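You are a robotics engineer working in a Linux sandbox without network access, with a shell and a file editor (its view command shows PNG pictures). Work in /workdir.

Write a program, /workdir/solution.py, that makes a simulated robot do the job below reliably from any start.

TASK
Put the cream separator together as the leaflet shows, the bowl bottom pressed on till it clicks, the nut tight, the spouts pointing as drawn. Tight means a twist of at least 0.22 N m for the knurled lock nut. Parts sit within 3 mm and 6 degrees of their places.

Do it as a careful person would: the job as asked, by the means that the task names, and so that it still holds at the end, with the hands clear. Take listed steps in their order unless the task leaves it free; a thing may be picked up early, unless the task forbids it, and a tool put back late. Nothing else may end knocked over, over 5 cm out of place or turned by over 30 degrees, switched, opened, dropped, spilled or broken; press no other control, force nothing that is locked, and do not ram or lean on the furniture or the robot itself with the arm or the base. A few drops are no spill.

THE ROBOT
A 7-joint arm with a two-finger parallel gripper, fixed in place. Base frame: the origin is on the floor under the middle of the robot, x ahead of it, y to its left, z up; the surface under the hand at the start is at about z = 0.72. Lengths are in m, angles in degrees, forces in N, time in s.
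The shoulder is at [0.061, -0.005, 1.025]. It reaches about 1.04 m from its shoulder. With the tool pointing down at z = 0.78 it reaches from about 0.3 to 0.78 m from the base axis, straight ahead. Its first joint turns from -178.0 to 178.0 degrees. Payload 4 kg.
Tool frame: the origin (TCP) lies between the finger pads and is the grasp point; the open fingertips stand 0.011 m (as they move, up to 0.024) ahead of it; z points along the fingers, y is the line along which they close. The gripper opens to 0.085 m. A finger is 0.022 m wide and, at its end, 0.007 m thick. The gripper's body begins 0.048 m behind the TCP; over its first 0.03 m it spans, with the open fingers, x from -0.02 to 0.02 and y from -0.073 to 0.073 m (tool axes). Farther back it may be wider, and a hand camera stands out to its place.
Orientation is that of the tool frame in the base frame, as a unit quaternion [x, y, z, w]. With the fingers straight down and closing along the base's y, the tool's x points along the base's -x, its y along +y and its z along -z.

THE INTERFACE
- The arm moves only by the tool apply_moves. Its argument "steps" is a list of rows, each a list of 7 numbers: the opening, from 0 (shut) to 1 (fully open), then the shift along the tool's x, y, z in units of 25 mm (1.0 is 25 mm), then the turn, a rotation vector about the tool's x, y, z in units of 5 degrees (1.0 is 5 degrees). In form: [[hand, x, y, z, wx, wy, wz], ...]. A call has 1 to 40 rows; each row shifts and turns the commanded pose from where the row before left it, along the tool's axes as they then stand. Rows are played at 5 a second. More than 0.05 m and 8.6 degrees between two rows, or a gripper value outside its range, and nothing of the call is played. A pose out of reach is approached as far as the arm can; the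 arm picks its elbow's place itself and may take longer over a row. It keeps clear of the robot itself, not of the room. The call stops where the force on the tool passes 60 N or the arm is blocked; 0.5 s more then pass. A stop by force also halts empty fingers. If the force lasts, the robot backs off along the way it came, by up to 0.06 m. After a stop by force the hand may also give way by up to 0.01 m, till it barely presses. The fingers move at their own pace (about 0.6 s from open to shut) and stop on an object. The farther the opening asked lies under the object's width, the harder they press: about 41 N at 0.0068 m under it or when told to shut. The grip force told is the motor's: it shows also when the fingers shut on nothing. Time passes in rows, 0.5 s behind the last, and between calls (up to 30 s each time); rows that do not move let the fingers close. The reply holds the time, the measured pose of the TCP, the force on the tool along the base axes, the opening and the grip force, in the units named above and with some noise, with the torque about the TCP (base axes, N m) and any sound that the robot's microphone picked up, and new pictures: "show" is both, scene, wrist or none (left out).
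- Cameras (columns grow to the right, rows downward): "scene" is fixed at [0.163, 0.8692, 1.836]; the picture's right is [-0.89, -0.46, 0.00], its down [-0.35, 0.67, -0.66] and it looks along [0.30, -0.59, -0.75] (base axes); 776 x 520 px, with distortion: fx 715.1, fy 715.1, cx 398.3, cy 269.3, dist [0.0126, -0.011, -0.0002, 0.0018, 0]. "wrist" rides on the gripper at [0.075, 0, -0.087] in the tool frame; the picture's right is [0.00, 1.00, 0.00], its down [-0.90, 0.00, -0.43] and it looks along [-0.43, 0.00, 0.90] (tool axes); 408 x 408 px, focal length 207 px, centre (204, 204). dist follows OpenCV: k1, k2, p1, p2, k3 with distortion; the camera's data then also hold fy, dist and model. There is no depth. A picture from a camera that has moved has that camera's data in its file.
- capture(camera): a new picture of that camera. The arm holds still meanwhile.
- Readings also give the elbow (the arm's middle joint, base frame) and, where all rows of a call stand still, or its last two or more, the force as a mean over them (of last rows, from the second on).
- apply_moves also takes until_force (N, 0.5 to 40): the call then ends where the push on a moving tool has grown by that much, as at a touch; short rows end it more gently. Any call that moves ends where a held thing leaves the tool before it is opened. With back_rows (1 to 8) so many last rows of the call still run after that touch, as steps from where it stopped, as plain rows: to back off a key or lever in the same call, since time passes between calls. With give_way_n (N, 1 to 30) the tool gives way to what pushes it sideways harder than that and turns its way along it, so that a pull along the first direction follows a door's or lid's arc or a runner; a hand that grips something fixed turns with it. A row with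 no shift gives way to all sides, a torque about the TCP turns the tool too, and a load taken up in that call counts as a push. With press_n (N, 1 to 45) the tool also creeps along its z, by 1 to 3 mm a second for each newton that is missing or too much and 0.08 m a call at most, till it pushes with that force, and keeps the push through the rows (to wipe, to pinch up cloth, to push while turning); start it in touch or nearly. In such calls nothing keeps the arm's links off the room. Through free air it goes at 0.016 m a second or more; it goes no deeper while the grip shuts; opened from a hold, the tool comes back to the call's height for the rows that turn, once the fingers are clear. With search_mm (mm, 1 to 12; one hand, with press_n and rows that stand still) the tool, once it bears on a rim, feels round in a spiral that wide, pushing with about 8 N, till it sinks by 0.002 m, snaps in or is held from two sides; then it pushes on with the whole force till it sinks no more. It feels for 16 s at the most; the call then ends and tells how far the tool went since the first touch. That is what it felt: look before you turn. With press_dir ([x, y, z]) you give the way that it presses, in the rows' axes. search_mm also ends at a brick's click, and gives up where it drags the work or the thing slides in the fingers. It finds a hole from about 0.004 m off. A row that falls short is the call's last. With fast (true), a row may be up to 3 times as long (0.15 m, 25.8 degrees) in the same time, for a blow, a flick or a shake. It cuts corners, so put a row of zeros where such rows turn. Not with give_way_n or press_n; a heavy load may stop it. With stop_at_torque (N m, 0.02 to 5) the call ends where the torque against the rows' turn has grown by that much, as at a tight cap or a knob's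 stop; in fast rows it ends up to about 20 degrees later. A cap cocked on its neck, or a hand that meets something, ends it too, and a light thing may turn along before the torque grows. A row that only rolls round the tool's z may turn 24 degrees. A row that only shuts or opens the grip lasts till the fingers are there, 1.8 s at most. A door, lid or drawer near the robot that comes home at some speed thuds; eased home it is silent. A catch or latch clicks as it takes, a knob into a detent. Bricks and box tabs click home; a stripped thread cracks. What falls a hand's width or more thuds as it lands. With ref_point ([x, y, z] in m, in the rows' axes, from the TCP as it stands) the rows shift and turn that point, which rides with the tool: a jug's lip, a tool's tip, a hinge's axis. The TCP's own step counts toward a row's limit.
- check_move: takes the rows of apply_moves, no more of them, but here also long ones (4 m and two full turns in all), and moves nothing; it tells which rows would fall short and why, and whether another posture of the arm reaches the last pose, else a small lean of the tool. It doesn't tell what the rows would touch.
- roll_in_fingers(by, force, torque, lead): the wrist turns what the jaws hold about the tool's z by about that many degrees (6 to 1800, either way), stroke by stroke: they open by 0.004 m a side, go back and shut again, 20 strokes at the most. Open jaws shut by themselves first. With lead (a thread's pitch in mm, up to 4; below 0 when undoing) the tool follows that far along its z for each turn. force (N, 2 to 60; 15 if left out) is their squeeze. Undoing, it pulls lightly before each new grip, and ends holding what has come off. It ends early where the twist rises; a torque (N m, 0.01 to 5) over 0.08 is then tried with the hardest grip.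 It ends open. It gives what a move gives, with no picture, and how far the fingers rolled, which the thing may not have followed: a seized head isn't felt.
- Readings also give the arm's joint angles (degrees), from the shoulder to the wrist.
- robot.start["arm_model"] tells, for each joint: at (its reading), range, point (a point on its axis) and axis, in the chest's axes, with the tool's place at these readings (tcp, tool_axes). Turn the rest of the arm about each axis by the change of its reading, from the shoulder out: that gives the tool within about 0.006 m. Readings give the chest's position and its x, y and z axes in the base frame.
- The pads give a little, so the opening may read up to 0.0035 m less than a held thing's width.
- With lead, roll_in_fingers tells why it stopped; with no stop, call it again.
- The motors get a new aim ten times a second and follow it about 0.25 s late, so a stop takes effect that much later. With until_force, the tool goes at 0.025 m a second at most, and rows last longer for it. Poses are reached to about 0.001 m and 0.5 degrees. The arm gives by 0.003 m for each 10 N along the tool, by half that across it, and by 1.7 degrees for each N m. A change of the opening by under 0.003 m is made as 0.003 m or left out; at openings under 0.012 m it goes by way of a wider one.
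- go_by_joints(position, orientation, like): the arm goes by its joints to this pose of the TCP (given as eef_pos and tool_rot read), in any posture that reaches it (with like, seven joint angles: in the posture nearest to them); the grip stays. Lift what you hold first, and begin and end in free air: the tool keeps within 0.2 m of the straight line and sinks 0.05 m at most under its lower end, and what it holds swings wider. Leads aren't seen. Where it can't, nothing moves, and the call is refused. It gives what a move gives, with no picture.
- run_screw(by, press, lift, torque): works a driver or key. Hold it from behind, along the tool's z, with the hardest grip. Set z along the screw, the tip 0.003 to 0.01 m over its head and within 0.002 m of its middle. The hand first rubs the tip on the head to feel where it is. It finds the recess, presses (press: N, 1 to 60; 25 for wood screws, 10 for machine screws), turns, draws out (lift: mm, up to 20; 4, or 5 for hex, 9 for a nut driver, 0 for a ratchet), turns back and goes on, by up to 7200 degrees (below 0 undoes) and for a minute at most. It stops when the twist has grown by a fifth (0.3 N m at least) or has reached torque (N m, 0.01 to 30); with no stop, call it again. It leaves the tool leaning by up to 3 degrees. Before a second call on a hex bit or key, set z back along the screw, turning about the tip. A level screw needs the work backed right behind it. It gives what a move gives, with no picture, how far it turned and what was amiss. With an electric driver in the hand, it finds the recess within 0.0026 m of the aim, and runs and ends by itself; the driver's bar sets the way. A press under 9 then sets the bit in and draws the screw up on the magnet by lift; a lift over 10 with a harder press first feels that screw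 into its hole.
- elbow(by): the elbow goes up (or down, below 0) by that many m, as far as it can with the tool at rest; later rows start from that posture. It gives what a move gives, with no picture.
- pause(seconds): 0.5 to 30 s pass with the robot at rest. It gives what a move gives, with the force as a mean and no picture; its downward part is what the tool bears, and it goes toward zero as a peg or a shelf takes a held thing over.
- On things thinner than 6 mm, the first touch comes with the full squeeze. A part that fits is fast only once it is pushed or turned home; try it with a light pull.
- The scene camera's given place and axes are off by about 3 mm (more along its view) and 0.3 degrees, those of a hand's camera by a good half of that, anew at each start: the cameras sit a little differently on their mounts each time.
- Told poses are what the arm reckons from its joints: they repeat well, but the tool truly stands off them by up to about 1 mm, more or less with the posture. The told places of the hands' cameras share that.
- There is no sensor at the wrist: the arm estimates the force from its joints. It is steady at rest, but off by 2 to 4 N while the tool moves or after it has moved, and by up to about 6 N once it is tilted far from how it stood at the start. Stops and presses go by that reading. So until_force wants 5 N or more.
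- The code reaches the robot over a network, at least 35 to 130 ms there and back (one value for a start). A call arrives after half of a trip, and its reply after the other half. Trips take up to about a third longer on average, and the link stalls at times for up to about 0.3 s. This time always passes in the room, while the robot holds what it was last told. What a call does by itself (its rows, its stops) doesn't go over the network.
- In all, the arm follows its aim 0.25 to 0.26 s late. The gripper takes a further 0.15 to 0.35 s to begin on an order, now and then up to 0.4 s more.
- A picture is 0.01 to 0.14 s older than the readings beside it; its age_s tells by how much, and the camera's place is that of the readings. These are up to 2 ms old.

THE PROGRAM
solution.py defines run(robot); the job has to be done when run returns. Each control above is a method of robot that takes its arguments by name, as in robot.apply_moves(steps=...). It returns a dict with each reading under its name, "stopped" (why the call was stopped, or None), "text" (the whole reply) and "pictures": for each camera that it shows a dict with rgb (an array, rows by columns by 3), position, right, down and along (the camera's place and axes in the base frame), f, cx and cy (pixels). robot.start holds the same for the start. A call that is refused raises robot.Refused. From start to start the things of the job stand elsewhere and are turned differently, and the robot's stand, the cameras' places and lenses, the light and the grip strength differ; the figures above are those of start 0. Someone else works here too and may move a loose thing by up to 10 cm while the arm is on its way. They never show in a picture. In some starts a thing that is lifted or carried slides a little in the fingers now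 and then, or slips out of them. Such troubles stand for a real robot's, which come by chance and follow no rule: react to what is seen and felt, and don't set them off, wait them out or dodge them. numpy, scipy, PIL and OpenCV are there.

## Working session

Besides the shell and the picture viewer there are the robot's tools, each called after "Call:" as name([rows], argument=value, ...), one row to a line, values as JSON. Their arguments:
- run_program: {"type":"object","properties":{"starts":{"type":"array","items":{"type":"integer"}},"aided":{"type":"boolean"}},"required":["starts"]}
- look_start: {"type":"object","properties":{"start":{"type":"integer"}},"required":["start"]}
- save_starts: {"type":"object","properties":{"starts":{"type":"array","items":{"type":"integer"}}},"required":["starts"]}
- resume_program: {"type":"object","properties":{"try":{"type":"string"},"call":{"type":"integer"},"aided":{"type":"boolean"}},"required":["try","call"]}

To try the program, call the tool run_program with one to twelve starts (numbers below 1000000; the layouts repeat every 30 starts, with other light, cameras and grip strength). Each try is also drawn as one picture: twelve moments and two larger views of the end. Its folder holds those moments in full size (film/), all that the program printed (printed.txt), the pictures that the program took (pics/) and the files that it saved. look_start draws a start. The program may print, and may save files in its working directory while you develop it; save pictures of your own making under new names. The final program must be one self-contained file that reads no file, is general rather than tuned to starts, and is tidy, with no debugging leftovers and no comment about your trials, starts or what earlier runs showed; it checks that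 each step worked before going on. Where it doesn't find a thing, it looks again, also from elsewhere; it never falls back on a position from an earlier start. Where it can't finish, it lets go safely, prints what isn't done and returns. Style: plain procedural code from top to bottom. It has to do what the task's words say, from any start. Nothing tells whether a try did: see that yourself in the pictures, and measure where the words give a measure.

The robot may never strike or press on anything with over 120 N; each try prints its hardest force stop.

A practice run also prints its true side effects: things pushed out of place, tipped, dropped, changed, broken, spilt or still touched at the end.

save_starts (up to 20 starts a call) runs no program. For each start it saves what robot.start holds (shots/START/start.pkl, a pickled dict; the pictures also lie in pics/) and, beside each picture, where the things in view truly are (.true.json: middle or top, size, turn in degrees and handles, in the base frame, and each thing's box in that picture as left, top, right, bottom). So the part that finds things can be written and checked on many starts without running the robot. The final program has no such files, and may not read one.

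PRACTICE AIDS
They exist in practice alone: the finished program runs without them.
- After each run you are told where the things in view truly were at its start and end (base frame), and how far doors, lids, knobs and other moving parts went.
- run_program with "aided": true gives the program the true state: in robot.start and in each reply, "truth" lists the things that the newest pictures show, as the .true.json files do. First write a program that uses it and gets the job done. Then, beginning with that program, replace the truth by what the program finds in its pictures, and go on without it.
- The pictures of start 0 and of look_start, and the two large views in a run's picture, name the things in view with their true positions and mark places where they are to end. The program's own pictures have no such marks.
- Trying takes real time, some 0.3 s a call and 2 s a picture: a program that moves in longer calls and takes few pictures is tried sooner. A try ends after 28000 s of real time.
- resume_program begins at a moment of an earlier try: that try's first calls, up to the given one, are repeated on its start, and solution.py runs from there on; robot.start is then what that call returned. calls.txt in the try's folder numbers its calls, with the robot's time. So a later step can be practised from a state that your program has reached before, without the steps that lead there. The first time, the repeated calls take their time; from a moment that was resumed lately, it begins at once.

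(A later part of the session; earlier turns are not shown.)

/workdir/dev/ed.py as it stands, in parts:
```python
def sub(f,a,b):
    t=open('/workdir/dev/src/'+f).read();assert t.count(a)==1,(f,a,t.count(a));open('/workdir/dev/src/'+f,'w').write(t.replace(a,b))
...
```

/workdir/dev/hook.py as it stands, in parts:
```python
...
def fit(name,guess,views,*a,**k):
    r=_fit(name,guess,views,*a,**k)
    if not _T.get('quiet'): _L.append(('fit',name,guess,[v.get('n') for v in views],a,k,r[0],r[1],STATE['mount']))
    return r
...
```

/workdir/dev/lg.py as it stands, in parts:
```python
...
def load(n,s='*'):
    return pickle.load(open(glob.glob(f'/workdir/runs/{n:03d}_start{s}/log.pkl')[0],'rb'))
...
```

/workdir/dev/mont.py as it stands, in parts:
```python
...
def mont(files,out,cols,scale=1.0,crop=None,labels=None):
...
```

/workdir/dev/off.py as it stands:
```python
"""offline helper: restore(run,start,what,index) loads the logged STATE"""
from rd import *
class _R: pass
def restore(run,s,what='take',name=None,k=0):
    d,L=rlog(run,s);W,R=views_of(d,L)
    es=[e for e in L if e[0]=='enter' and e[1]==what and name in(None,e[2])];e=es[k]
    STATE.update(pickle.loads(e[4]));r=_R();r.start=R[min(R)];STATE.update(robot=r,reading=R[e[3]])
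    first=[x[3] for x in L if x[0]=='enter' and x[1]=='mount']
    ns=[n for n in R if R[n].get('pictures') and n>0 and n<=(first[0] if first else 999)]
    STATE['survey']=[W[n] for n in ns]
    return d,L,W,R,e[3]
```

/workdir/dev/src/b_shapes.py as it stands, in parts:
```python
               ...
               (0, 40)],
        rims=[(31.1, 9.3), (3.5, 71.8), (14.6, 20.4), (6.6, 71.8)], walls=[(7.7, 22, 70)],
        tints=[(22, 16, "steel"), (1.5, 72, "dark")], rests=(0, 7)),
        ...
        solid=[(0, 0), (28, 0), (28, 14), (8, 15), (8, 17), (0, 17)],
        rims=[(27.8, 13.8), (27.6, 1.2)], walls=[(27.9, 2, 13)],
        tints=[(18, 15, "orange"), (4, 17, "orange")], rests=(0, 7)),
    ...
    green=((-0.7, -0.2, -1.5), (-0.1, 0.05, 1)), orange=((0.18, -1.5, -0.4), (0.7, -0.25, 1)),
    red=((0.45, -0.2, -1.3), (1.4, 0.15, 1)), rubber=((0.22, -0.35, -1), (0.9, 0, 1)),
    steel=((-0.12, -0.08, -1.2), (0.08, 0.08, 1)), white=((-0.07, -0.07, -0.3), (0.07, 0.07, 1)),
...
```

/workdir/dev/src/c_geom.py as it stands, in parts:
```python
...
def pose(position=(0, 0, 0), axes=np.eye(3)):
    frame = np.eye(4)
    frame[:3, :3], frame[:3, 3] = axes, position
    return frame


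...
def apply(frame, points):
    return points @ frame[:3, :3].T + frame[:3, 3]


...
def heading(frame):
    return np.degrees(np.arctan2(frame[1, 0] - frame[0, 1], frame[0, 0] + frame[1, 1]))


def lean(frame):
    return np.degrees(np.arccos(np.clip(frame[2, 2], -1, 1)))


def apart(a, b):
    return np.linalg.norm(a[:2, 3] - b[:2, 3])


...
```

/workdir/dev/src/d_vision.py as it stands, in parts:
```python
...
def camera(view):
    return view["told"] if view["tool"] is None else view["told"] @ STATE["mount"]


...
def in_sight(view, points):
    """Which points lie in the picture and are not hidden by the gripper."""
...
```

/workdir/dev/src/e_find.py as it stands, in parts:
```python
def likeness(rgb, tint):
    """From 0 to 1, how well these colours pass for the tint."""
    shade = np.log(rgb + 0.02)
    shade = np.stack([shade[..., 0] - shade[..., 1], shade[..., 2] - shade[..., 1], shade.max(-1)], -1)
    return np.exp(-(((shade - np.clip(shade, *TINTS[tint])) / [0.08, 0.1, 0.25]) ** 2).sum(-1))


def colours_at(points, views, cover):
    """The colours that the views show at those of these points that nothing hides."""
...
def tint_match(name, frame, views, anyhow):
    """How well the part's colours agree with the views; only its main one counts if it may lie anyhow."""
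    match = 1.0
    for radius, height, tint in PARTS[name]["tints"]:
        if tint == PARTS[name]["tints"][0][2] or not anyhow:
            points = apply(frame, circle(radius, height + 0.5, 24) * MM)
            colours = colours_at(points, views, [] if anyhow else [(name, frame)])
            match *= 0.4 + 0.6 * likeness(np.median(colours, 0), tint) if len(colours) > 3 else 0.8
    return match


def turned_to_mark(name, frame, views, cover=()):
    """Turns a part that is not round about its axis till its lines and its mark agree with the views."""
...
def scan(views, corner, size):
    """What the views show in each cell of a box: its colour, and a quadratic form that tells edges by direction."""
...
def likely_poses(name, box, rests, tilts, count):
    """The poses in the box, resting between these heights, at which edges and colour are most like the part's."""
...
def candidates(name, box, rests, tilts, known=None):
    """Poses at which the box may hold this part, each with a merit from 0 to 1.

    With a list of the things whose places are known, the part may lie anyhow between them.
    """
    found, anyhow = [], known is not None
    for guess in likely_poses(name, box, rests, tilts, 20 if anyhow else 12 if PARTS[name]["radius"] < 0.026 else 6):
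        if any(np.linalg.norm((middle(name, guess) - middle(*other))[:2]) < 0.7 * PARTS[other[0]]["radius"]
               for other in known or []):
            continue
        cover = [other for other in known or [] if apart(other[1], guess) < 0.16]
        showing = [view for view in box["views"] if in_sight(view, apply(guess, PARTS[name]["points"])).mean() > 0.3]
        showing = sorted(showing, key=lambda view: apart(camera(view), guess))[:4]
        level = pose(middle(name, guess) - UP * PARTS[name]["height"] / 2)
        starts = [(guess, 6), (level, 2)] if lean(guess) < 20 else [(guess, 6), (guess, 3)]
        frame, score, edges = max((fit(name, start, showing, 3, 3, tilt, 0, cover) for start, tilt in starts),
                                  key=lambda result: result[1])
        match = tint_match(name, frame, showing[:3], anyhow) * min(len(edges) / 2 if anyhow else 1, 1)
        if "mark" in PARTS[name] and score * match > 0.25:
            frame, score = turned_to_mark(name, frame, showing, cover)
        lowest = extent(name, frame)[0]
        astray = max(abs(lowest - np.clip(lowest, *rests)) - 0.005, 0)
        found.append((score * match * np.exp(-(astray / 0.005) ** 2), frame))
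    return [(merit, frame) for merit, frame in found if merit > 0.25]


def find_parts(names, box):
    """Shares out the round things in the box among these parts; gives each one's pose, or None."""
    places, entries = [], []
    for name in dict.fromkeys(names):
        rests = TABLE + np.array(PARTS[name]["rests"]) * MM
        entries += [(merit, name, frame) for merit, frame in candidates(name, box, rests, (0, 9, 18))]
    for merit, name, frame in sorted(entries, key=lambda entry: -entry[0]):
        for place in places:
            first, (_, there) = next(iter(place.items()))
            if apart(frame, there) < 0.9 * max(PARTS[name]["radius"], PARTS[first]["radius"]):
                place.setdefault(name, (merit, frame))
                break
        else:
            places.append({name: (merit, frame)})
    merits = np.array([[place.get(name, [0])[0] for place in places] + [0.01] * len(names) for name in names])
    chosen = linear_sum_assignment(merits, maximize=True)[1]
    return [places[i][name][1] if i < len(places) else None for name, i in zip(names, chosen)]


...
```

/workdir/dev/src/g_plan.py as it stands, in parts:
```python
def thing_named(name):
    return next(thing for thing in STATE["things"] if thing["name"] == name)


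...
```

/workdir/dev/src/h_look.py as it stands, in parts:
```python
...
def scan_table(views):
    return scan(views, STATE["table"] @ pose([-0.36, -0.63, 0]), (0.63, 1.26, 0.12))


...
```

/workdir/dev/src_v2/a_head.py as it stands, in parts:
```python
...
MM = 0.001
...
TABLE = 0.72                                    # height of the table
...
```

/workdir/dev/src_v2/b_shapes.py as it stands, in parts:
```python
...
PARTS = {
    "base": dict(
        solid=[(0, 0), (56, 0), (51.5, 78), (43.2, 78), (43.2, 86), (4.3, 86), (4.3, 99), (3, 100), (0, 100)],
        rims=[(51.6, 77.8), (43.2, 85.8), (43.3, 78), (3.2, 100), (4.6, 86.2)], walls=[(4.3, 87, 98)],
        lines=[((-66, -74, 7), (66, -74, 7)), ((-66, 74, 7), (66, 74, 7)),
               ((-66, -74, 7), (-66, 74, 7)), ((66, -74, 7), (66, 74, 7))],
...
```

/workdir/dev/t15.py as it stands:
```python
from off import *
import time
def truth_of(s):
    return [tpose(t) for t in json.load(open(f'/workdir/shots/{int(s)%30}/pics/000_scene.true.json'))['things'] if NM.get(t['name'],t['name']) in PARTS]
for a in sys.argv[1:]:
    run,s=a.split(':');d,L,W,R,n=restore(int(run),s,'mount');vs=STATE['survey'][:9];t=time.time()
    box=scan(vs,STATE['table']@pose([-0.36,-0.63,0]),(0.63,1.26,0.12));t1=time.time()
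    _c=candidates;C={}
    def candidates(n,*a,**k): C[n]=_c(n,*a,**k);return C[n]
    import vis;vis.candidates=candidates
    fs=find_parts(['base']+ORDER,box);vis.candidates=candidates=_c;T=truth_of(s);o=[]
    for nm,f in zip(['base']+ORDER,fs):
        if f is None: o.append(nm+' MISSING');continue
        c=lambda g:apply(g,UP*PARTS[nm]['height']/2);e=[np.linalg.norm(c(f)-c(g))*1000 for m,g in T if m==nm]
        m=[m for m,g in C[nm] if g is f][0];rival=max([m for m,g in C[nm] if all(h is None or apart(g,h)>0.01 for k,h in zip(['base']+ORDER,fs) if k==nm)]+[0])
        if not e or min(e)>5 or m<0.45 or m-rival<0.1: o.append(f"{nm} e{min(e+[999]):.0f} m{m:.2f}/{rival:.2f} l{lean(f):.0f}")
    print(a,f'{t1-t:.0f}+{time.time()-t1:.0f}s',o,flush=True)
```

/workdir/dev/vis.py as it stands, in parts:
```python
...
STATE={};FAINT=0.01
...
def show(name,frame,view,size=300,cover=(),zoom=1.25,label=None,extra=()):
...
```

```bash
cd /workdir/dev; cat rd.py vis.py sm.py sh.py r.sh | head -120; cat > t21.py <<'E'
from off import *
import vis,time
from t15 import truth_of
E
sed -i 's/^for a in sys.argv\[1:\]:/for a in (sys.argv[1:] if __name__=="__main__" else []):/' t15.py
cat >> t21.py <<'E'
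run,s,name=sys.argv[1:4]
d,L,W,R,n=restore(int(run),s,'mount');vs=STATE['survey'][:9];print(len(STATE['survey']))
box=scan(vs,STATE['table']@pose([-0.36,-0.63,0]),(0.63,1.26,0.12))
F=lambda f:f"({f[0,3]*1000:.1f},{f[1,3]*1000:.1f},{f[2,3]*1000:.1f})l{lean(f):.1f}h{heading(f):.0f}"
print('state',F(thing_named(name)['frame']))
rests=TABLE+np.array(PARTS[name]['rests'])*MM
for g in likely_poses(name,box,rests,(0,9,18),8): print(F(g))
for m,f in candidates(name,box,rests,(0,9,18)): print(round(m,2),F(f))
E
python3 t21.py 18 6 base; python3 t21.py 19 8 "bowl bottom"
```

```text
"""rd.py RUN START [from-call [to-call]]: readable log"""
import sys,json,os
from vis import *
from PIL import Image
def rlog(run,s):
    d=f'/workdir/runs/{run:03d}_start{s}';return d,pickle.load(open(d+'/log.pkl','rb'))
def tl(r): return pose(r['eef_pos'],Rotation.from_quat(r['tool_rot']).as_matrix())
def views_of(d,L):
    fs=sorted(glob.glob(d+'/pics/*_wrist.png'));cs=[e for e in L if e[0]=='call' and e[4].get('pictures') and 'wrist' in e[4]['pictures']]
    class Lazy(dict):
        def __missing__(s,n):
            i=[e[1] for e in cs].index(n);r=cs[i][4];s[n]=make_view(dict(r['pictures']['wrist'],rgb=np.array(Image.open(fs[i]).convert('RGB'))),tl(r),r['width']);s[n]['n']=n;return s[n]
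    return Lazy(),{e[1]:e[4] for e in cs}
def foot(t):
    n,f=tpose(t);return n,f
if __name__=='__main__':
    d,L=rlog(int(sys.argv[1]),sys.argv[2]);a=int(sys.argv[3]) if len(sys.argv)>3 else 0;b=int(sys.argv[4]) if len(sys.argv)>4 else 9999
    n=0;P={e[1]:e[4] for e in L if e[0]=='call'}
    for e in L:
        if e[0]=='call': n=e[1]
        if not a<=n<=b: continue
        if e[0]=='call':
            r=e[4];k={x:y for x,y in e[3].items() if x not in('steps','position','orientation','like')}
            if 'show' in k: continue
            print(f"{n} {e[2][:5]} t{r['t']:.0f} {fmt(tl(r)@DOWN)} F{np.round(r['ft_force']).astype(int).tolist()} w{r['width']*1000:.1f}/{r['gripper_force']:.0f}",k or '',r['stopped'] or '',*[f'{x}={y}' for x,y in r.items() if not x.startswith(('joints allow','stopped in')) and x not in('stopped','text','t','eef_pos','tool_rot','ft_force','ft_torque','width','gripper_force','joint angles','elbow','chest position','chest axes','pictures','truth','arm_model')])
        elif e[0]=='say': print('  #',e[1][:400])
        elif e[0]=='fit':
            tr=[(np.linalg.norm(f[:3,3]-e[6][:3,3]),f,t) for t in P[e[3][-1]].get('truth',[]) for m,f in [foot(t)] if m==e[1]] if e[3] and e[3][-1] in P else []
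            s=''
            if tr: dd,f,t=min(tr,key=lambda x:x[0]);c=lambda g:apply(g,UP*PARTS[e[1]]['height']/2);s=f"err{np.round((c(e[6])-c(f))*1000,1).tolist()} z{f[2,3]*1000:.1f} tilt{t['tilt']}"
            print(f"    fit {e[1]} v{e[3]} q{e[7]:.2f} {fmt(e[6])} d{np.round((e[6]-e[2])[:3,3]*1000,1).tolist()}",s)
import glob,pickle,sys
STATE={};FAINT=0.01
for f in sorted(x[17:-3] for x in glob.glob('/workdir/dev/src/*.py')):
    try: exec(compile(open(f'/workdir/dev/src/{f}.py').read(),f,'exec'))
    except FileNotFoundError: pass
STATE['mount']=np.eye(4); prepare_parts()
from lg import *; from mont import mont
def V(r,cam='wrist'):
    if cam=='scene': return make_view(r['pictures'][cam])
    return make_view(r['pictures'][cam],pose(r['eef_pos'],Rotation.from_quat(r['tool_rot']).as_matrix()),r['width'])
NM={'separator base':'base'}
def tpose(t):
    n=NM.get(t['name'],t['name']);c=np.array(t['centre']);y=t['yaw']-90
    if 'spout' in n: c=c-0.0335*np.array([np.cos(np.radians(y)),np.sin(np.radians(y)),0])
    return n,pose(c-UP*PARTS[n]['height']/2,rot_z(y))
def truths(log):
    T={}
    for _,r in log:
        for t in r.get('truth',[]): T[(t['name'],tuple(t['centre']))]=t
    return [tpose(t)+(t,) for t in T.values()]
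def show(name,frame,view,size=300,cover=(),zoom=1.25,label=None,extra=()):
    part=PARTS[name];ctr=apply(frame,UP*part['height']/2);p=project(view,ctr[None])[0]
    d=apply(inverse(camera(view)),ctr)[2];h=max(part['radius'],part['height']/2)*view['focal'][0]/max(d,0.03)*zoom;s=size/(2*h)
    M=np.array([[s,0,size/2-s*p[0]],[0,s,size/2-s*p[1]]])
    im=cv2.warpAffine(np.uint8(255*view['rgb'][:,:,::-1]**0.8),M,(size,size),flags=cv2.INTER_CUBIC)
    for (n,f),col in zip([(name,frame),*extra],[(0,255,0),(255,0,255),(0,255,255)]):
        pts=visible_edges(n,f,view,cover)[0]
        if len(pts):
            for u in project(view,apply(f,pts))*s+M[:,2]: cv2.circle(im,(int(u[0]*16),int(u[1]*16)),14,col,-1,cv2.LINE_AA,4)
    if label: cv2.putText(im,label,(3,14),0,0.45,(0,255,255),1)
    return im
def fmt(f): return f"({f[0,3]*1000:.1f},{f[1,3]*1000:.1f},{f[2,3]*1000:.1f}) l{lean(f):.1f} h{heading(f):.1f}"
"""sm.py RUN START: one line per put"""
from rd import *
d,L=rlog(int(sys.argv[1]),sys.argv[2]);P={e[1]:e[4] for e in L if e[0]=='call'}
cur=[];last=[]
for e in L:
    cur.append(e)
    if e[0]=='say' and e[1].startswith(('put','take')):
        cs=[c for c in cur if c[0]=='call'];fs=[c for c in cur if c[0]=='fit']
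        st=[f"{c[1]}:{(c[4]['stopped'] or '')[:14]} z{c[4]['eef_pos'][2]*1000:.1f} F{c[4]['ft_force'][2]:.0f}" for c in cs if c[4]['stopped']]
        hd=[f"{c[1]}:{c[4]['heard']}" for c in cs if c[4].get('heard')]
        nm=e[1].split(' ->')[0].split(' ',1)[1]
        ff=[f for f in fs if f[1]==nm]
        if e[1].startswith('take'):
            print(e[1][:40],f"w{cs[-1][4]['width']*1000:.1f}/{cs[-1][4]['gripper_force']:.0f}",'q',[round(f[7],2) for f in ff],st or '',hd or '')
        else:
            tr=[(np.round(np.array(t['foot_top_z'])*1000).astype(int).tolist(),np.round(foot(t)[1][:2,3]*1000).astype(int).tolist(),t['tilt']) for t in cs[-1][4].get('truth',[]) if t['name']==nm and t['centre'][2]>0.8]
            print('  ',e[1][:30],cs[-1][1],[f"{fmt(f[6])[:-6]} q{f[7]:.2f}" for f in ff[-2:]],st,hd or '','T',tr[-2:]);last.append(cs[-1][1])
        cur=[]
print(*last)
"""sh.py run:start:call[:k] ...: overlay of the k-th (default first and last) fits made on that picture"""
from rd import *
ims=[]
for a in sys.argv[1:]:
    run,s,n=a.split(':')[:3];d,L=rlog(int(run),s);W,R=views_of(d,L);n=int(n)
    fs=[e for e in L if e[0]=='fit' and e[3] and e[3][-1]==n];STATE['mount']=fs[0][8]
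    e=fs[0];ims.append(show(e[1],e[6],W[n],330,zoom=1.7,label=f'{a} {e[7]:.2f} {fs[-1][7]:.2f}',extra=[(fs[-1][1],fs[-1][6])]))
mont(ims,'m1.png',4)
#!/bin/sh
python3 rd.py "$@" | sed -e 's/mean force=\[[^]]*\]//' -e 's/stopped in row \([0-9]*\): the force.*/STOP\1/' -e "s/{'until_force': \([0-9]*\)}/uf\1/" | grep -v go_by
18
state (530.7,14.8,720.3)l0.6h-180
(530.7,14.8,720.0)l0.0h-180
(518.4,-27.2,737.3)l18.0h-180
(532.5,-19.5,737.3)l18.0h-180
(539.6,56.8,720.0)l0.0h-180
(467.5,-194.6,728.8)l9.0h-180
(515.7,35.3,737.3)l18.0h-180
(451.2,-408.5,720.0)l0.0h-180
(683.9,-406.0,737.3)l18.0h-180
17
state (339.5,228.4,726.0)l18.5h-180
(460.5,416.9,724.4)l9.0h-180
(467.1,254.9,724.4)l9.0h-180
(365.5,48.9,731.7)l18.0h-180
(618.7,-108.6,726.0)l0.0h-180
(383.6,331.0,734.7)l18.0h-180
(551.9,262.7,728.7)l18.0h-180
(382.4,328.9,734.7)l18.0h-180
(376.7,415.4,726.0)l0.0h-180
```

```bash
cd /workdir/dev; cat >> t21.py <<'E'
g=thing_named(name)['frame'] if len(sys.argv)>4 else likely_poses(name,box,rests,(0,9,18),8)[0]
showing = [view for view in box["views"] if in_sight(view, apply(g, PARTS[name]["points"])).mean() > 0.3]
showing = sorted(showing, key=lambda view: apart(camera(view), g))[:4];print([v['n'] for v in showing])
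for tilt in (6,2):
    f,sc,e=fit(name,g,showing,3,3,tilt);print(F(f),sc,tint_match(name,f,showing[:3],False))
    if 'mark' in PARTS[name]: f2,s2=turned_to_mark(name,f,showing);print('  mark',F(f2),s2)
mont([show(name,f,v,330,zoom=1.7) for v in showing],'m1.png',4)
E
python3 t21.py 18 6 base | tail -6; cp m1.png m2.png; python3 t21.py 19 8 "bowl bottom" x | tail -3
```

```text
(683.9,-406.0,737.3)l18.0h-180
[2, 12, 14, 6]
(530.3,14.9,719.2)l0.4h-180 0.6026560646076896 0.26942175532833035
  mark (530.3,14.9,719.1)l0.4h-180 0.6041013422144671
(530.3,14.9,719.2)l0.4h-180 0.6024876770394004 0.26952978171627456
  mark (530.3,14.9,719.1)l0.4h-180 0.6045859332245868
[4, 2, 10, 6]
(339.8,228.1,726.7)l18.6h-180 0.5649895371117633 1.0
(339.8,228.1,726.6)l18.5h-180 0.5633073149343438 1.0
```

View /workdir/dev/m2.png

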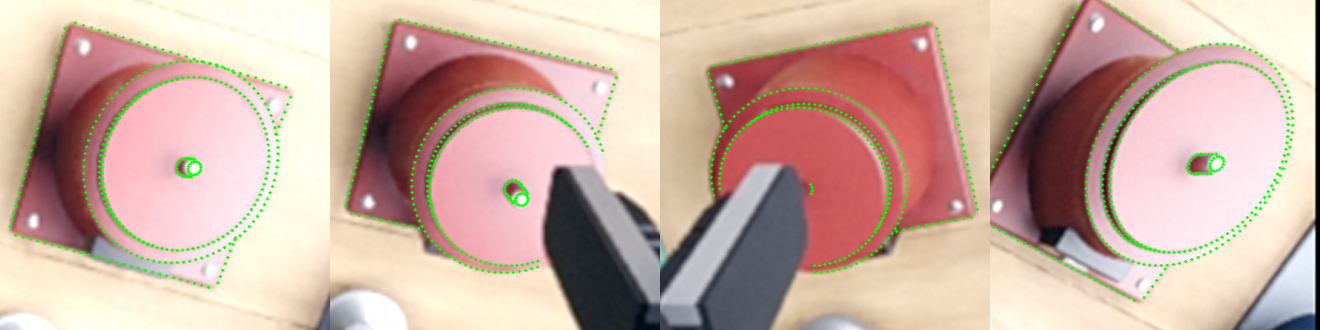

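View /workdir/dev/m1.png

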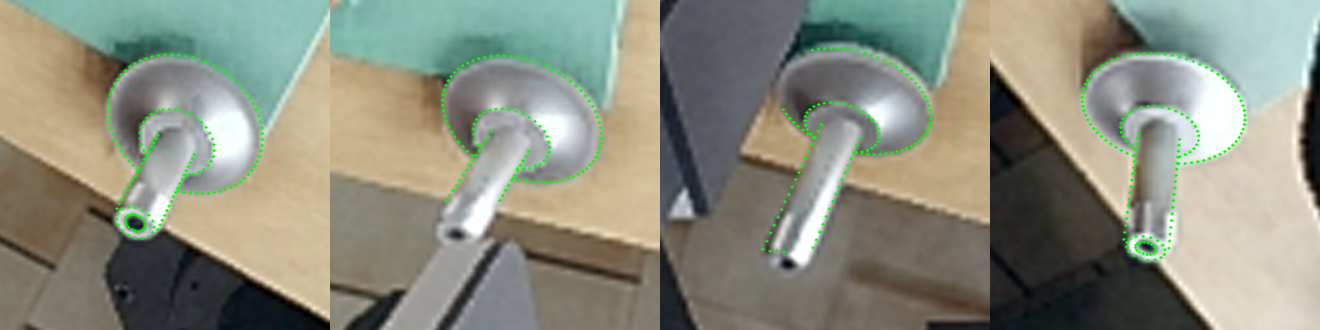

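```bash
cd /workdir/dev; cat ed.py; python3 - <<'E'
from ed import *
sub('src/b_shapes.py','rims=[(31.1, 9.3), (3.5, 71.8), (14.6, 20.4), (6.6, 71.8)]','rims=[(31.1, 9.3), (14.6, 20.4), (3.5, 71.8), (6.6, 71.8)]')
sub('src/b_shapes.py','red=((0.45, -0.2, -1.3), (1.4, 0.15, 1))','red=((0.3, -0.15, -1.3), (1.4, 0.15, 1))')
sub('src/e_find.py','''            colours = colours_at(points, views, [] if anyhow else [(name, frame)])
            match *= 0.4 + 0.6 * likeness(np.median(colours, 0), tint) if len(colours) > 3 else 0.8
''','''            colours = [colours_at(points, [view], [] if anyhow else [(name, frame)]) for view in views]
            match *= max((0.4 + 0.6 * likeness(np.median(c, 0), tint) for c in colours if len(c) > 3), default=0.8)
''')
sub('src/e_find.py','12 if PARTS[name]["radius"] < 0.026 else 6','14 if PARTS[name]["radius"] < 0.04 else 6')
E
ls /workdir/runs; (python3 t15.py 18:0 18:1 18:2 18:3 18:4 18:6 18:7 18:8 > a.txt &  python3 t15.py 19:0 19:1 19:2 19:5 19:8 19:9 19:10 19:13 > b.txt; wait); cat a.txt b.txt
```

```text
def sub(f,a,b):
    t=open('/workdir/dev/src/'+f).read();assert t.count(a)==1,(f,a,t.count(a));open('/workdir/dev/src/'+f,'w').write(t.replace(a,b))
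def between(f,a,b,new):
    t=open('/workdir/dev/src/'+f).read();i=t.index(a);j=t.index(b,i) if b else len(t);open('/workdir/dev/src/'+f,'w').write(t[:i]+new+t[j:])
002_start1
004_start0
005_start0
006_start0
007_start13
007_start26
007_start3
007_start5
008_start0
008_start1
008_start10
008_start12
008_start13
008_start14
008_start2
008_start3
008_start4
008_start5
008_start6
008_start8
009_start0
009_start5
010_start5
011_start5
012_start5
013_start5
014_start5
015_start5
016_start5
017_start5
018_start0
018_start1
018_start2
018_start3
018_start4
018_start6
018_start7
018_start8
019_start0
019_start1
019_start10
019_start13
019_start2
019_start5
019_start8
019_start9
18:0 36+31s ['bowl bottom e999 m0.57/0.37 l1', 'lock nut e999 m0.65/0.00 l2', 'tap pin e1 m0.41/0.00 l0']
18:1 37+29s ['bowl bottom e999 m0.44/0.00 l1', 'top disc e1 m0.64/0.55 l1', 'lock nut e999 m0.58/0.00 l1', 'tap pin e2 m0.43/0.26 l0']
18:2 33+29s ['bowl bottom e999 m0.62/0.00 l0', 'top disc e1 m0.52/0.49 l1', 'lock nut e999 m0.66/0.00 l3', 'tap pin e1 m0.43/0.00 l1']
18:3 49+32s ['bowl bottom e999 m0.56/0.00 l0', 'lock nut e999 m0.62/0.00 l2', 'tap pin e2 m0.42/0.30 l1']
18:4 39+30s ['bowl bottom e999 m0.46/0.27 l1', 'lock nut e999 m0.60/0.00 l1', 'tap pin e1 m0.35/0.00 l0']
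18:6 35+29s ['base MISSING', 'bowl bottom e999 m0.55/0.00 l1', 'lock nut e999 m0.44/0.00 l15', 'skim milk spout e1 m0.41/0.00 l0', 'float chamber e2 m0.44/0.43 l1', 'tap pin e1 m0.37/0.00 l0']
18:7 31+27s ['bowl bottom e999 m0.45/0.00 l0', 'top disc e2 m0.63/0.56 l2', 'lock nut e999 m0.63/0.00 l5', 'tap pin e5 m0.44/0.31 l8']
18:8 43+30s ['bowl bottom e999 m0.55/0.00 l18', 'lock nut e999 m0.51/0.00 l7', 'tap pin e3 m0.39/0.31 l1']
19:0 36+31s ['bowl bottom e999 m0.59/0.35 l1', 'lock nut e999 m0.65/0.00 l0', 'tap pin e1 m0.41/0.00 l0']
19:1 37+29s ['bowl bottom e999 m0.43/0.00 l0', 'top disc e1 m0.64/0.56 l1', 'lock nut e999 m0.58/0.00 l1', 'tap pin e1 m0.43/0.25 l0']
19:2 33+33s ['bowl bottom e999 m0.63/0.00 l0', 'top disc e2 m0.51/0.51 l1', 'lock nut e999 m0.67/0.00 l4', 'float e12 m0.37/0.00 l1', 'tap pin e3 m0.44/0.00 l0']
19:5 48+34s ['bowl bottom e999 m0.67/0.26 l1', 'lock nut e999 m0.64/0.00 l6', 'tap pin e11 m0.29/0.00 l13']
19:8 41+31s ['bowl bottom MISSING', 'top disc e1 m0.61/0.51 l2', 'lock nut e999 m0.49/0.00 l0']
19:9 31+27s ['bowl bottom e999 m0.49/0.00 l1', 'lock nut e999 m0.57/0.28 l8', 'tap pin e1 m0.43/0.00 l1']
19:10 32+27s ['bowl bottom e999 m0.46/0.27 l1', 'lock nut e999 m0.53/0.00 l2', 'tap pin e1 m0.38/0.00 l1']
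19:13 41+29s ['bowl bottom e999 m0.56/0.26 l1', 'cone disc e2 m0.63/0.55 l2', 'cone disc e3 m0.62/0.55 l1', 'cone disc e2 m0.65/0.55 l1', 'cone disc e2 m0.61/0.55 l1', 'lock nut e999 m0.60/0.00 l5', 'tap pin e4 m0.40/0.00 l1']Traceback (most recent call last):
  File "<stdin>", line 2, in <module>
  File "/workdir/dev/ed.py", line 2, in sub
    t=open('/workdir/dev/src/'+f).read();assert t.count(a)==1,(f,a,t.count(a));open('/workdir/dev/src/'+f,'w').write(t.replace(a,b))
      ~~~~^^^^^^^^^^^^^^^^^^^^^^^
FileNotFoundError: [Errno 2] No such file or directory: '/workdir/dev/src/src/b_shapes.py'
```

```bash
cd /workdir/dev; df -h /tmp /workdir | cat; free -g; python3 - <<'E'
from ed import *
sub('b_shapes.py','rims=[(31.1, 9.3), (3.5, 71.8), (14.6, 20.4), (6.6, 71.8)]','rims=[(31.1, 9.3), (14.6, 20.4), (3.5, 71.8), (6.6, 71.8)]')
sub('b_shapes.py','red=((0.45, -0.2, -1.3), (1.4, 0.15, 1))','red=((0.3, -0.15, -1.3), (1.4, 0.15, 1))')
sub('e_find.py','''            colours = colours_at(points, views, [] if anyhow else [(name, frame)])
            match *= 0.4 + 0.6 * likeness(np.median(colours, 0), tint) if len(colours) > 3 else 0.8
''','''            colours = [colours_at(points, [view], [] if anyhow else [(name, frame)]) for view in views]
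            match *= max((0.4 + 0.6 * likeness(np.median(c, 0), tint) for c in colours if len(c) > 3), default=0.8)
''')
sub('e_find.py','12 if PARTS[name]["radius"] < 0.026 else 6','14 if PARTS[name]["radius"] < 0.04 else 6')
t=open('t15.py').read()
t=t.replace("    box=scan(vs,STATE['table']@pose([-0.36,-0.63,0]),(0.63,1.26,0.12));t1=time.time()","    box=cached(a,vs);t1=time.time()")
t=t.replace("for a in (sys","""def cached(a,vs):
    p=f'/tmp/box_{a}.npz'
    if not os.path.exists(p):
        b=scan_table(vs);np.savez(p,e=np.float16(b['edges']),r=np.float16(b['rgb']),c=b['corner'])
    z=np.load(p);return dict(corner=z['c'],views=vs,edges=np.float32(z['e']),rgb=np.float32(z['r']))
for a in (sys""")
t=t.replace("if not e or min(e)>5 or m<0.45","if min(e+[0]*(not e))>5 or m<0.45")
open('t15.py','w').write(t)
E
cat > f15.sh <<'E'
(python3 t15.py 18:0 18:1 18:2 18:3 18:4 18:6 18:7 18:8 > a.txt &  python3 t15.py 19:0 19:1 19:2 19:5 19:8 19:9 19:10 19:13 > b.txt; wait); cat a.txt b.txt
E
sh f15.sh
```

```text
Filesystem      Size  Used Avail Use% Mounted on
/dev/vda        252G  2.5G   79G   3% /
/dev/vda        252G  2.5G   79G   3% /
               total        used        free      shared  buff/cache   available
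Mem:               3           0           3           0           0           3
Swap:              0           0           0
Still running in the background as job /tmp/bash_jobs.1000/badc4bb174dd (pid 4989).
```

```bash
cd /workdir/dev; cat a.txt b.txt
```

```text
18:0 45+39s ['tap pin e1 m0.41/0.30 l0']
18:1 38+40s ['bowl bottom e999 m0.43/0.29 l1', 'top disc e1 m0.64/0.57 l1', 'tap pin e2 m0.43/0.26 l0']
18:2 35+46s ['top disc e1 m0.52/0.49 l1', 'tap pin e1 m0.43/0.00 l1']
18:3 45+37s ['tap pin e2 m0.42/0.30 l1']
18:4 34+35s ['tap pin e1 m0.35/0.00 l0']
18:6 41+34s ['cone disc e0 m0.57/0.50 l2', 'lock nut e999 m0.44/0.00 l15', 'float chamber e2 m0.44/0.43 l1', 'tap pin e1 m0.37/0.00 l0']
18:7 44+34s ['top disc e2 m0.63/0.56 l2', 'tap pin e5 m0.44/0.31 l8']
18:8 43+39s ['tap pin e3 m0.39/0.31 l1']
19:0 45+39s ['tap pin e1 m0.41/0.00 l0']
19:1 38+39s ['bowl bottom e999 m0.43/0.26 l0', 'top disc e1 m0.64/0.57 l1', 'tap pin e1 m0.43/0.25 l0']
19:2 35+46s ['top disc e2 m0.51/0.51 l1', 'float e12 m0.38/0.00 l1', 'tap pin e3 m0.44/0.00 l0']
19:5 44+39s ['tap pin e11 m0.29/0.00 l13']
19:8 37+36s ['top disc e1 m0.61/0.51 l2']
19:9 39+32s ['tap pin e1 m0.43/0.00 l1']
19:10 44+35s ['top disc e1 m0.58/0.49 l10', 'tap pin e1 m0.38/0.00 l1']
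19:13 42+37s ['tap pin e4 m0.40/0.00 l1']
```

```bash
cd /workdir/dev; cat > t21.py <<'E'
from off import *
from t15 import *
ims=[]
F=lambda f:f"({f[0,3]*1000:.1f},{f[1,3]*1000:.1f},{f[2,3]*1000:.1f})l{lean(f):.1f}"
for a in sys.argv[1:]:
    run,s,name=a.split(':')
    d,L,W,R,n=restore(int(run),s,'mount');vs=STATE['survey'][:9]
    box=cached(f'{run}:{s}',vs)
    print('state',F(thing_named(name)['frame']),'truth',[F(g) for m,g in truth_of(s) if m==name])
    rests=TABLE+np.array(PARTS[name]['rests'])*MM
    C=sorted(candidates(name,box,rests,(0,9,18)),key=lambda c:-c[0]);print([(round(m,2),F(f)) for m,f in C[:3]])
    g=C[0][1]
    showing = [view for view in box["views"] if in_sight(view, apply(g, PARTS[name]["points"])).mean() > 0.3]
    showing = sorted(showing, key=lambda view: apart(camera(view), g))[:4]
    ims+=([show(name,g,v,300,zoom=1.4) for v in showing]+[np.zeros((300,300,3),np.uint8)]*4)[:4]
mont(ims,'m1.png',4)
E
python3 t21.py "19:5:tap pin" "18:4:tap pin" "19:2:float"
```

```text
state (465.9,380.5,726.7)l0.4 truth ['(468.0,380.0,727.5)l0.0']
[(np.float64(0.29), '(462.1,400.9,726.8)l13.2')]
state (517.9,530.2,727.7)l0.0 truth ['(518.0,530.0,727.5)l0.0']
[(np.float64(0.35), '(517.5,530.3,726.8)l0.2')]
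state (374.9,531.6,717.2)l9.9 truth ['(376.0,529.0,719.5)l0.0']
[(np.float64(0.38), '(382.1,528.7,729.4)l1.3')]
```

View /workdir/dev/m1.png

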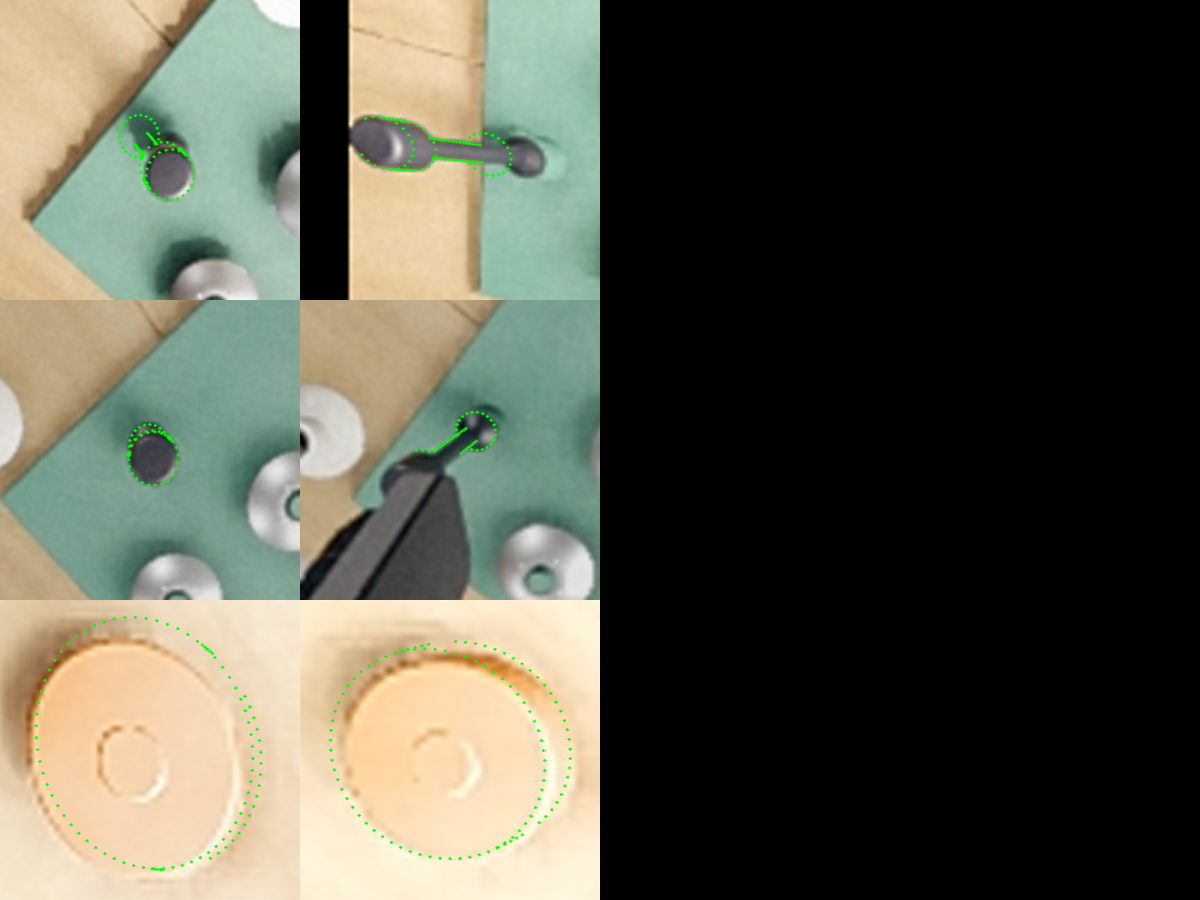

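```bash
cd /workdir/dev; python3 - <<'E'
from ed import *
sub('b_shapes.py','rims=[(27.8, 13.8), (27.6, 1.2)], walls','rims=[(27.8, 13.8), (8, 16), (27.6, 1.2)], walls')
sub('e_find.py','''        entries += [(merit, name, frame) for merit, frame in candidates(name, box, rests, (0, 9, 18))]''','''        tilts = (0,) if PARTS[name]["rests"][0] else (0, 9, 18)
        entries += [(merit, name, frame) for merit, frame in candidates(name, box, rests, tilts)]''')
E
sed -i 's/C=sorted(candidates(name,box,rests,(0,9,18))/C=sorted(candidates(name,box,rests,(0,) if PARTS[name]["rests"][0] else (0,9,18))/' t21.py
python3 t21.py "19:5:tap pin" "19:0:float" "19:2:float"; ./build.sh hook.py
```

```text
state (465.9,380.5,726.7)l0.4 truth ['(468.0,380.0,727.5)l0.0']
[(np.float64(0.4), '(465.9,380.4,726.6)l0.3')]
state (666.7,303.8,727.0)l0.7 truth ['(667.0,304.0,726.5)l0.0']
[(np.float64(0.76), '(666.7,303.7,727.0)l0.6')]
state (374.9,531.6,717.2)l9.9 truth ['(376.0,529.0,719.5)l0.0']
[(np.float64(0.58), '(375.3,530.6,718.0)l6.4')]
```

View /workdir/dev/m1.png

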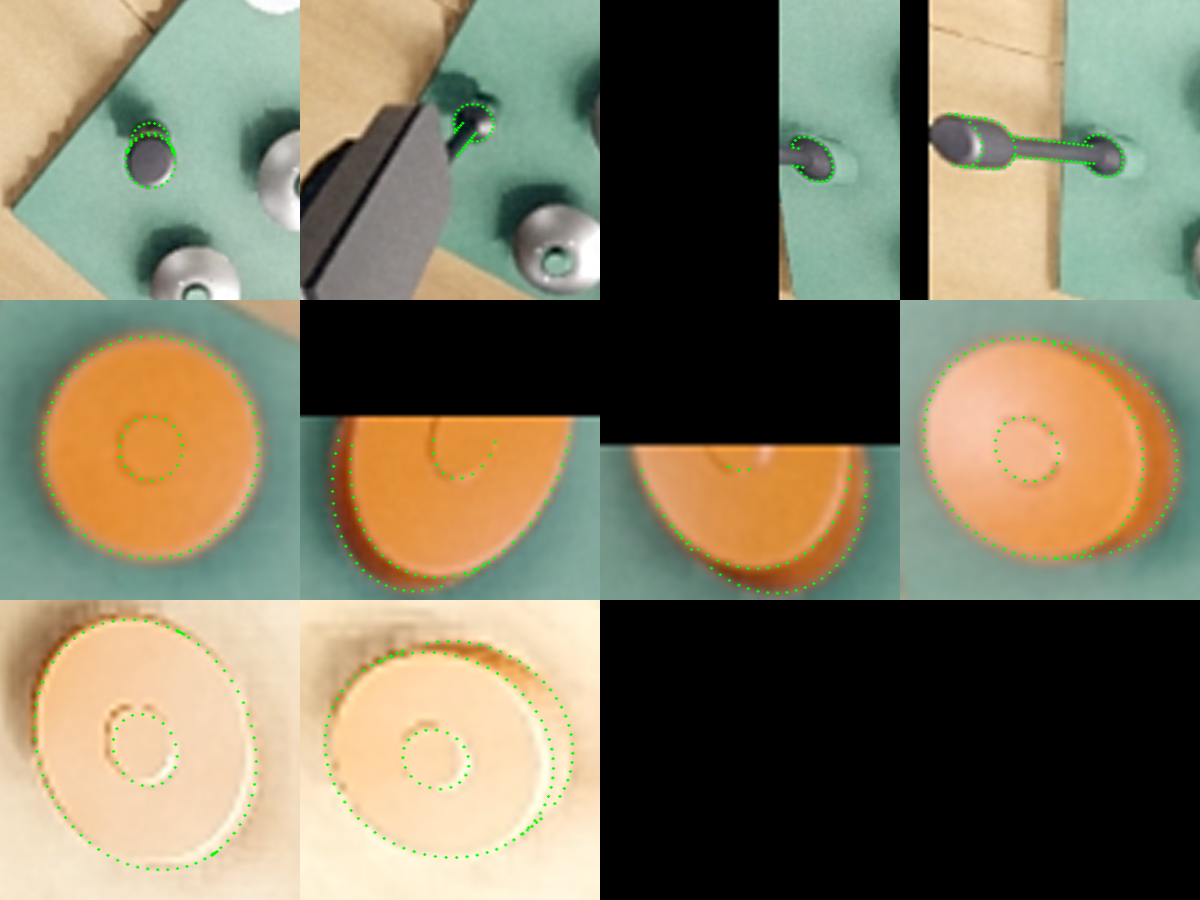

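Call:
run_program(starts=[3,4,6,7], aided=true)

```text
start 3: the program ran to its end; ended at 878 s after 445 calls; force stops 0; side effects: none; picture: runs/020_start3/film.png
truly, at the start (base frame, m): separator base middle [0.53, 0.065, 0.77], turned -90.0 degrees; rubber ring middle [0.362, 0.322, 0.737], turned -87.0 degrees; cone disc middle [0.358, 0.403, 0.743], turned -87.0 degrees; cone disc middle [0.447, 0.245, 0.743], turned -87.0 degrees; cone disc middle [0.443, 0.326, 0.743], turned -87.0 degrees; cone disc middle [0.439, 0.407, 0.743], turned -87.0 degrees; cone disc middle [0.529, 0.249, 0.743], turned -87.0 degrees; cone disc middle [0.525, 0.33, 0.743], turned -87.0 degrees; top disc middle [0.596, 0.505, 0.738], turned 149.0 degrees; bowl hood middle [0.61, 0.253, 0.75], turned -87.0 degrees; skim milk spout middle [0.449, -0.152, 0.765], turned -92.0 degrees; cream spout middle [0.389, -0.411, 0.74], turned -67.0 degrees; float chamber middle [0.76, -0.033, 0.737], turned -60.0 degrees; float middle [0.636, 0.365, 0.735], turned -51.0 degrees; milk tank middle [0.619, -0.335, 0.768], turned 165.0 degrees; tap pin middle [0.395, 0.476, 0.776], turned -87.0 degrees
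truly, at the end (base frame, m): separator base middle [0.53, 0.065, 0.77], turned -90.0 degrees; skim milk spout middle [0.529, 0.098, 0.836], turned -180.0 degrees; cream spout middle [0.497, 0.064, 0.882], turned -89.0 degrees; float chamber middle [0.531, 0.065, 0.907], turned -52.0 degrees; milk tank middle [0.531, 0.064, 0.959], turned -155.0 degrees; tap pin middle [0.53, 0.065, 0.974], turned -139.0 degrees
The separator is put together.

start 4: the program ran to its end; ended at 1001 s after 512 calls; force stops 0; side effects: none; picture: runs/020_start4/film.png
truly, at the start (base frame, m): separator base middle [0.63, 0.115, 0.77], turned -90.0 degrees; rubber ring middle [0.478, 0.378, 0.737], turned -90.0 degrees; cone disc middle [0.478, 0.459, 0.743], turned -90.0 degrees; cone disc middle [0.559, 0.297, 0.743], turned -90.0 degrees; cone disc middle [0.559, 0.378, 0.743], turned -90.0 degrees; cone disc middle [0.559, 0.459, 0.743], turned -90.0 degrees; cone disc middle [0.641, 0.297, 0.743], turned -90.0 degrees; cone disc middle [0.641, 0.378, 0.743], turned -90.0 degrees; top disc middle [0.455, 0.598, 0.731], turned -162.0 degrees; bowl hood middle [0.722, 0.297, 0.75], turned -90.0 degrees; skim milk spout middle [0.535, -0.065, 0.765], turned -88.0 degrees; cream spout middle [0.513, -0.271, 0.741], turned 176.0 degrees; float chamber middle [0.708, -0.059, 0.744], turned -88.0 degrees; float middle [0.72, 0.412, 0.735], turned -50.0 degrees; milk tank middle [0.723, -0.318, 0.767], turned 79.0 degrees; tap pin middle [0.518, 0.53, 0.776], turned -90.0 degrees
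truly, at the end (base frame, m): separator base middle [0.63, 0.115, 0.77], turned -90.0 degrees; skim milk spout middle [0.629, 0.148, 0.836], turned -180.0 degrees; cream spout middle [0.597, 0.115, 0.882], turned -90.0 degrees; float chamber middle [0.63, 0.115, 0.907], turned -76.0 degrees; milk tank middle [0.63, 0.115, 0.959], turned 78.0 degrees; tap pin middle [0.63, 0.114, 0.974], turned -123.0 degrees
bowl bottom: it is not where it was
lock nut: it is not in the hand
The separator is put together.

start 6: the program ran to its end; ended at 1342 s after 649 calls; force stops 0; side effects: none; picture: runs/020_start6/film.png
truly, at the start (base frame, m): separator base middle [0.53, 0.015, 0.77], turned -90.0 degrees; rubber ring middle [0.394, 0.283, 0.737], turned -89.0 degrees; cone disc middle [0.392, 0.364, 0.743], turned -89.0 degrees; cone disc middle [0.477, 0.204, 0.743], turned -89.0 degrees; cone disc middle [0.475, 0.285, 0.743], turned -89.0 degrees; cone disc middle [0.473, 0.366, 0.743], turned -89.0 degrees; cone disc middle [0.559, 0.206, 0.743], turned -89.0 degrees; cone disc middle [0.557, 0.287, 0.743], turned -89.0 degrees; top disc middle [0.369, 0.503, 0.731], turned 67.0 degrees; bowl hood middle [0.64, 0.208, 0.75], turned -89.0 degrees; skim milk spout middle [0.44, -0.208, 0.765], turned -86.0 degrees; cream spout middle [0.449, -0.451, 0.741], turned -9.0 degrees; float chamber middle [0.613, -0.195, 0.744], turned -86.0 degrees; float middle [0.558, 0.485, 0.733], turned 171.0 degrees; milk tank middle [0.693, -0.408, 0.766], turned -76.0 degrees; tap pin middle [0.43, 0.436, 0.776], turned -89.0 degrees
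truly, at the end (base frame, m): separator base middle [0.53, 0.015, 0.77], turned -90.0 degrees; bowl hood middle [0.53, 0.014, 0.843], turned -101.0 degrees; skim milk spout middle [0.529, 0.049, 0.836], turned -177.0 degrees; cream spout middle [0.498, 0.016, 0.882], turned -90.0 degrees; float chamber middle [0.613, -0.195, 0.744], turned -86.0 degrees; float middle [0.558, 0.485, 0.733], turned 171.0 degrees; milk tank middle [0.693, -0.408, 0.766], turned -76.0 degrees; tap pin middle [0.43, 0.436, 0.776], turned -89.0 degrees; bowl bottom middle [0.53, 0.015, 0.842], turned -63.0 degrees; knurled lock nut middle [0.53, 0.015, 0.872], turned -28.0 degrees; grey draining board middle [0.516, -0.295, 0.723], turned -86.0 degrees
cream spout: it does not point as drawn
float chamber: it is not where it was
float chamber: there is no way to grip it
float chamber: there is no way to grip it
float chamber: there is no way to grip it
float chamber: there is no way to grip it
float chamber: there is no way to grip it
float chamber: there is no way to grip it
float chamber: there is no way to grip it
float chamber: there is no way to grip it
float chamber: there is no way to grip it
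float chamber: there is no way to grip it
float chamber: there is no way to grip it
Not done: float chamber, float, milk tank, tap pin (there is no way to grip it).

start 7: the program ran to its end; ended at 938 s after 488 calls; force stops 0; side effects: none; picture: runs/020_start7/film.png
truly, at the start (base frame, m): separator base middle [0.58, 0.115, 0.77], turned -90.0 degrees; rubber ring middle [0.428, 0.378, 0.737], turned -90.0 degrees; cone disc middle [0.428, 0.459, 0.743], turned -90.0 degrees; cone disc middle [0.509, 0.297, 0.743], turned -90.0 degrees; cone disc middle [0.509, 0.378, 0.743], turned -90.0 degrees; cone disc middle [0.509, 0.459, 0.743], turned -90.0 degrees; cone disc middle [0.591, 0.297, 0.743], turned -90.0 degrees; cone disc middle [0.591, 0.378, 0.743], turned -90.0 degrees; top disc middle [0.451, 0.608, 0.731], turned 40.0 degrees; bowl hood middle [0.654, 0.544, 0.75], turned -88.0 degrees; skim milk spout middle [0.465, -0.108, 0.765], turned -85.0 degrees; cream spout middle [0.422, -0.291, 0.741], turned -8.0 degrees; float chamber middle [0.764, 0.084, 0.737], turned 96.0 degrees; float middle [0.709, 0.419, 0.735], turned 0.0 degrees; milk tank middle [0.673, -0.314, 0.768], turned -165.0 degrees; tap pin middle [0.468, 0.53, 0.776], turned -90.0 degrees
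truly, at the end (base frame, m): separator base middle [0.58, 0.115, 0.77], turned -90.0 degrees; skim milk spout middle [0.58, 0.149, 0.836], turned -180.0 degrees; cream spout middle [0.547, 0.116, 0.882], turned -90.0 degrees; float chamber middle [0.582, 0.116, 0.907], turned 109.0 degrees; milk tank middle [0.581, 0.116, 0.959], turned -124.0 degrees; tap pin middle [0.581, 0.117, 0.974], turned -122.0 degrees
The separator is put together.
```

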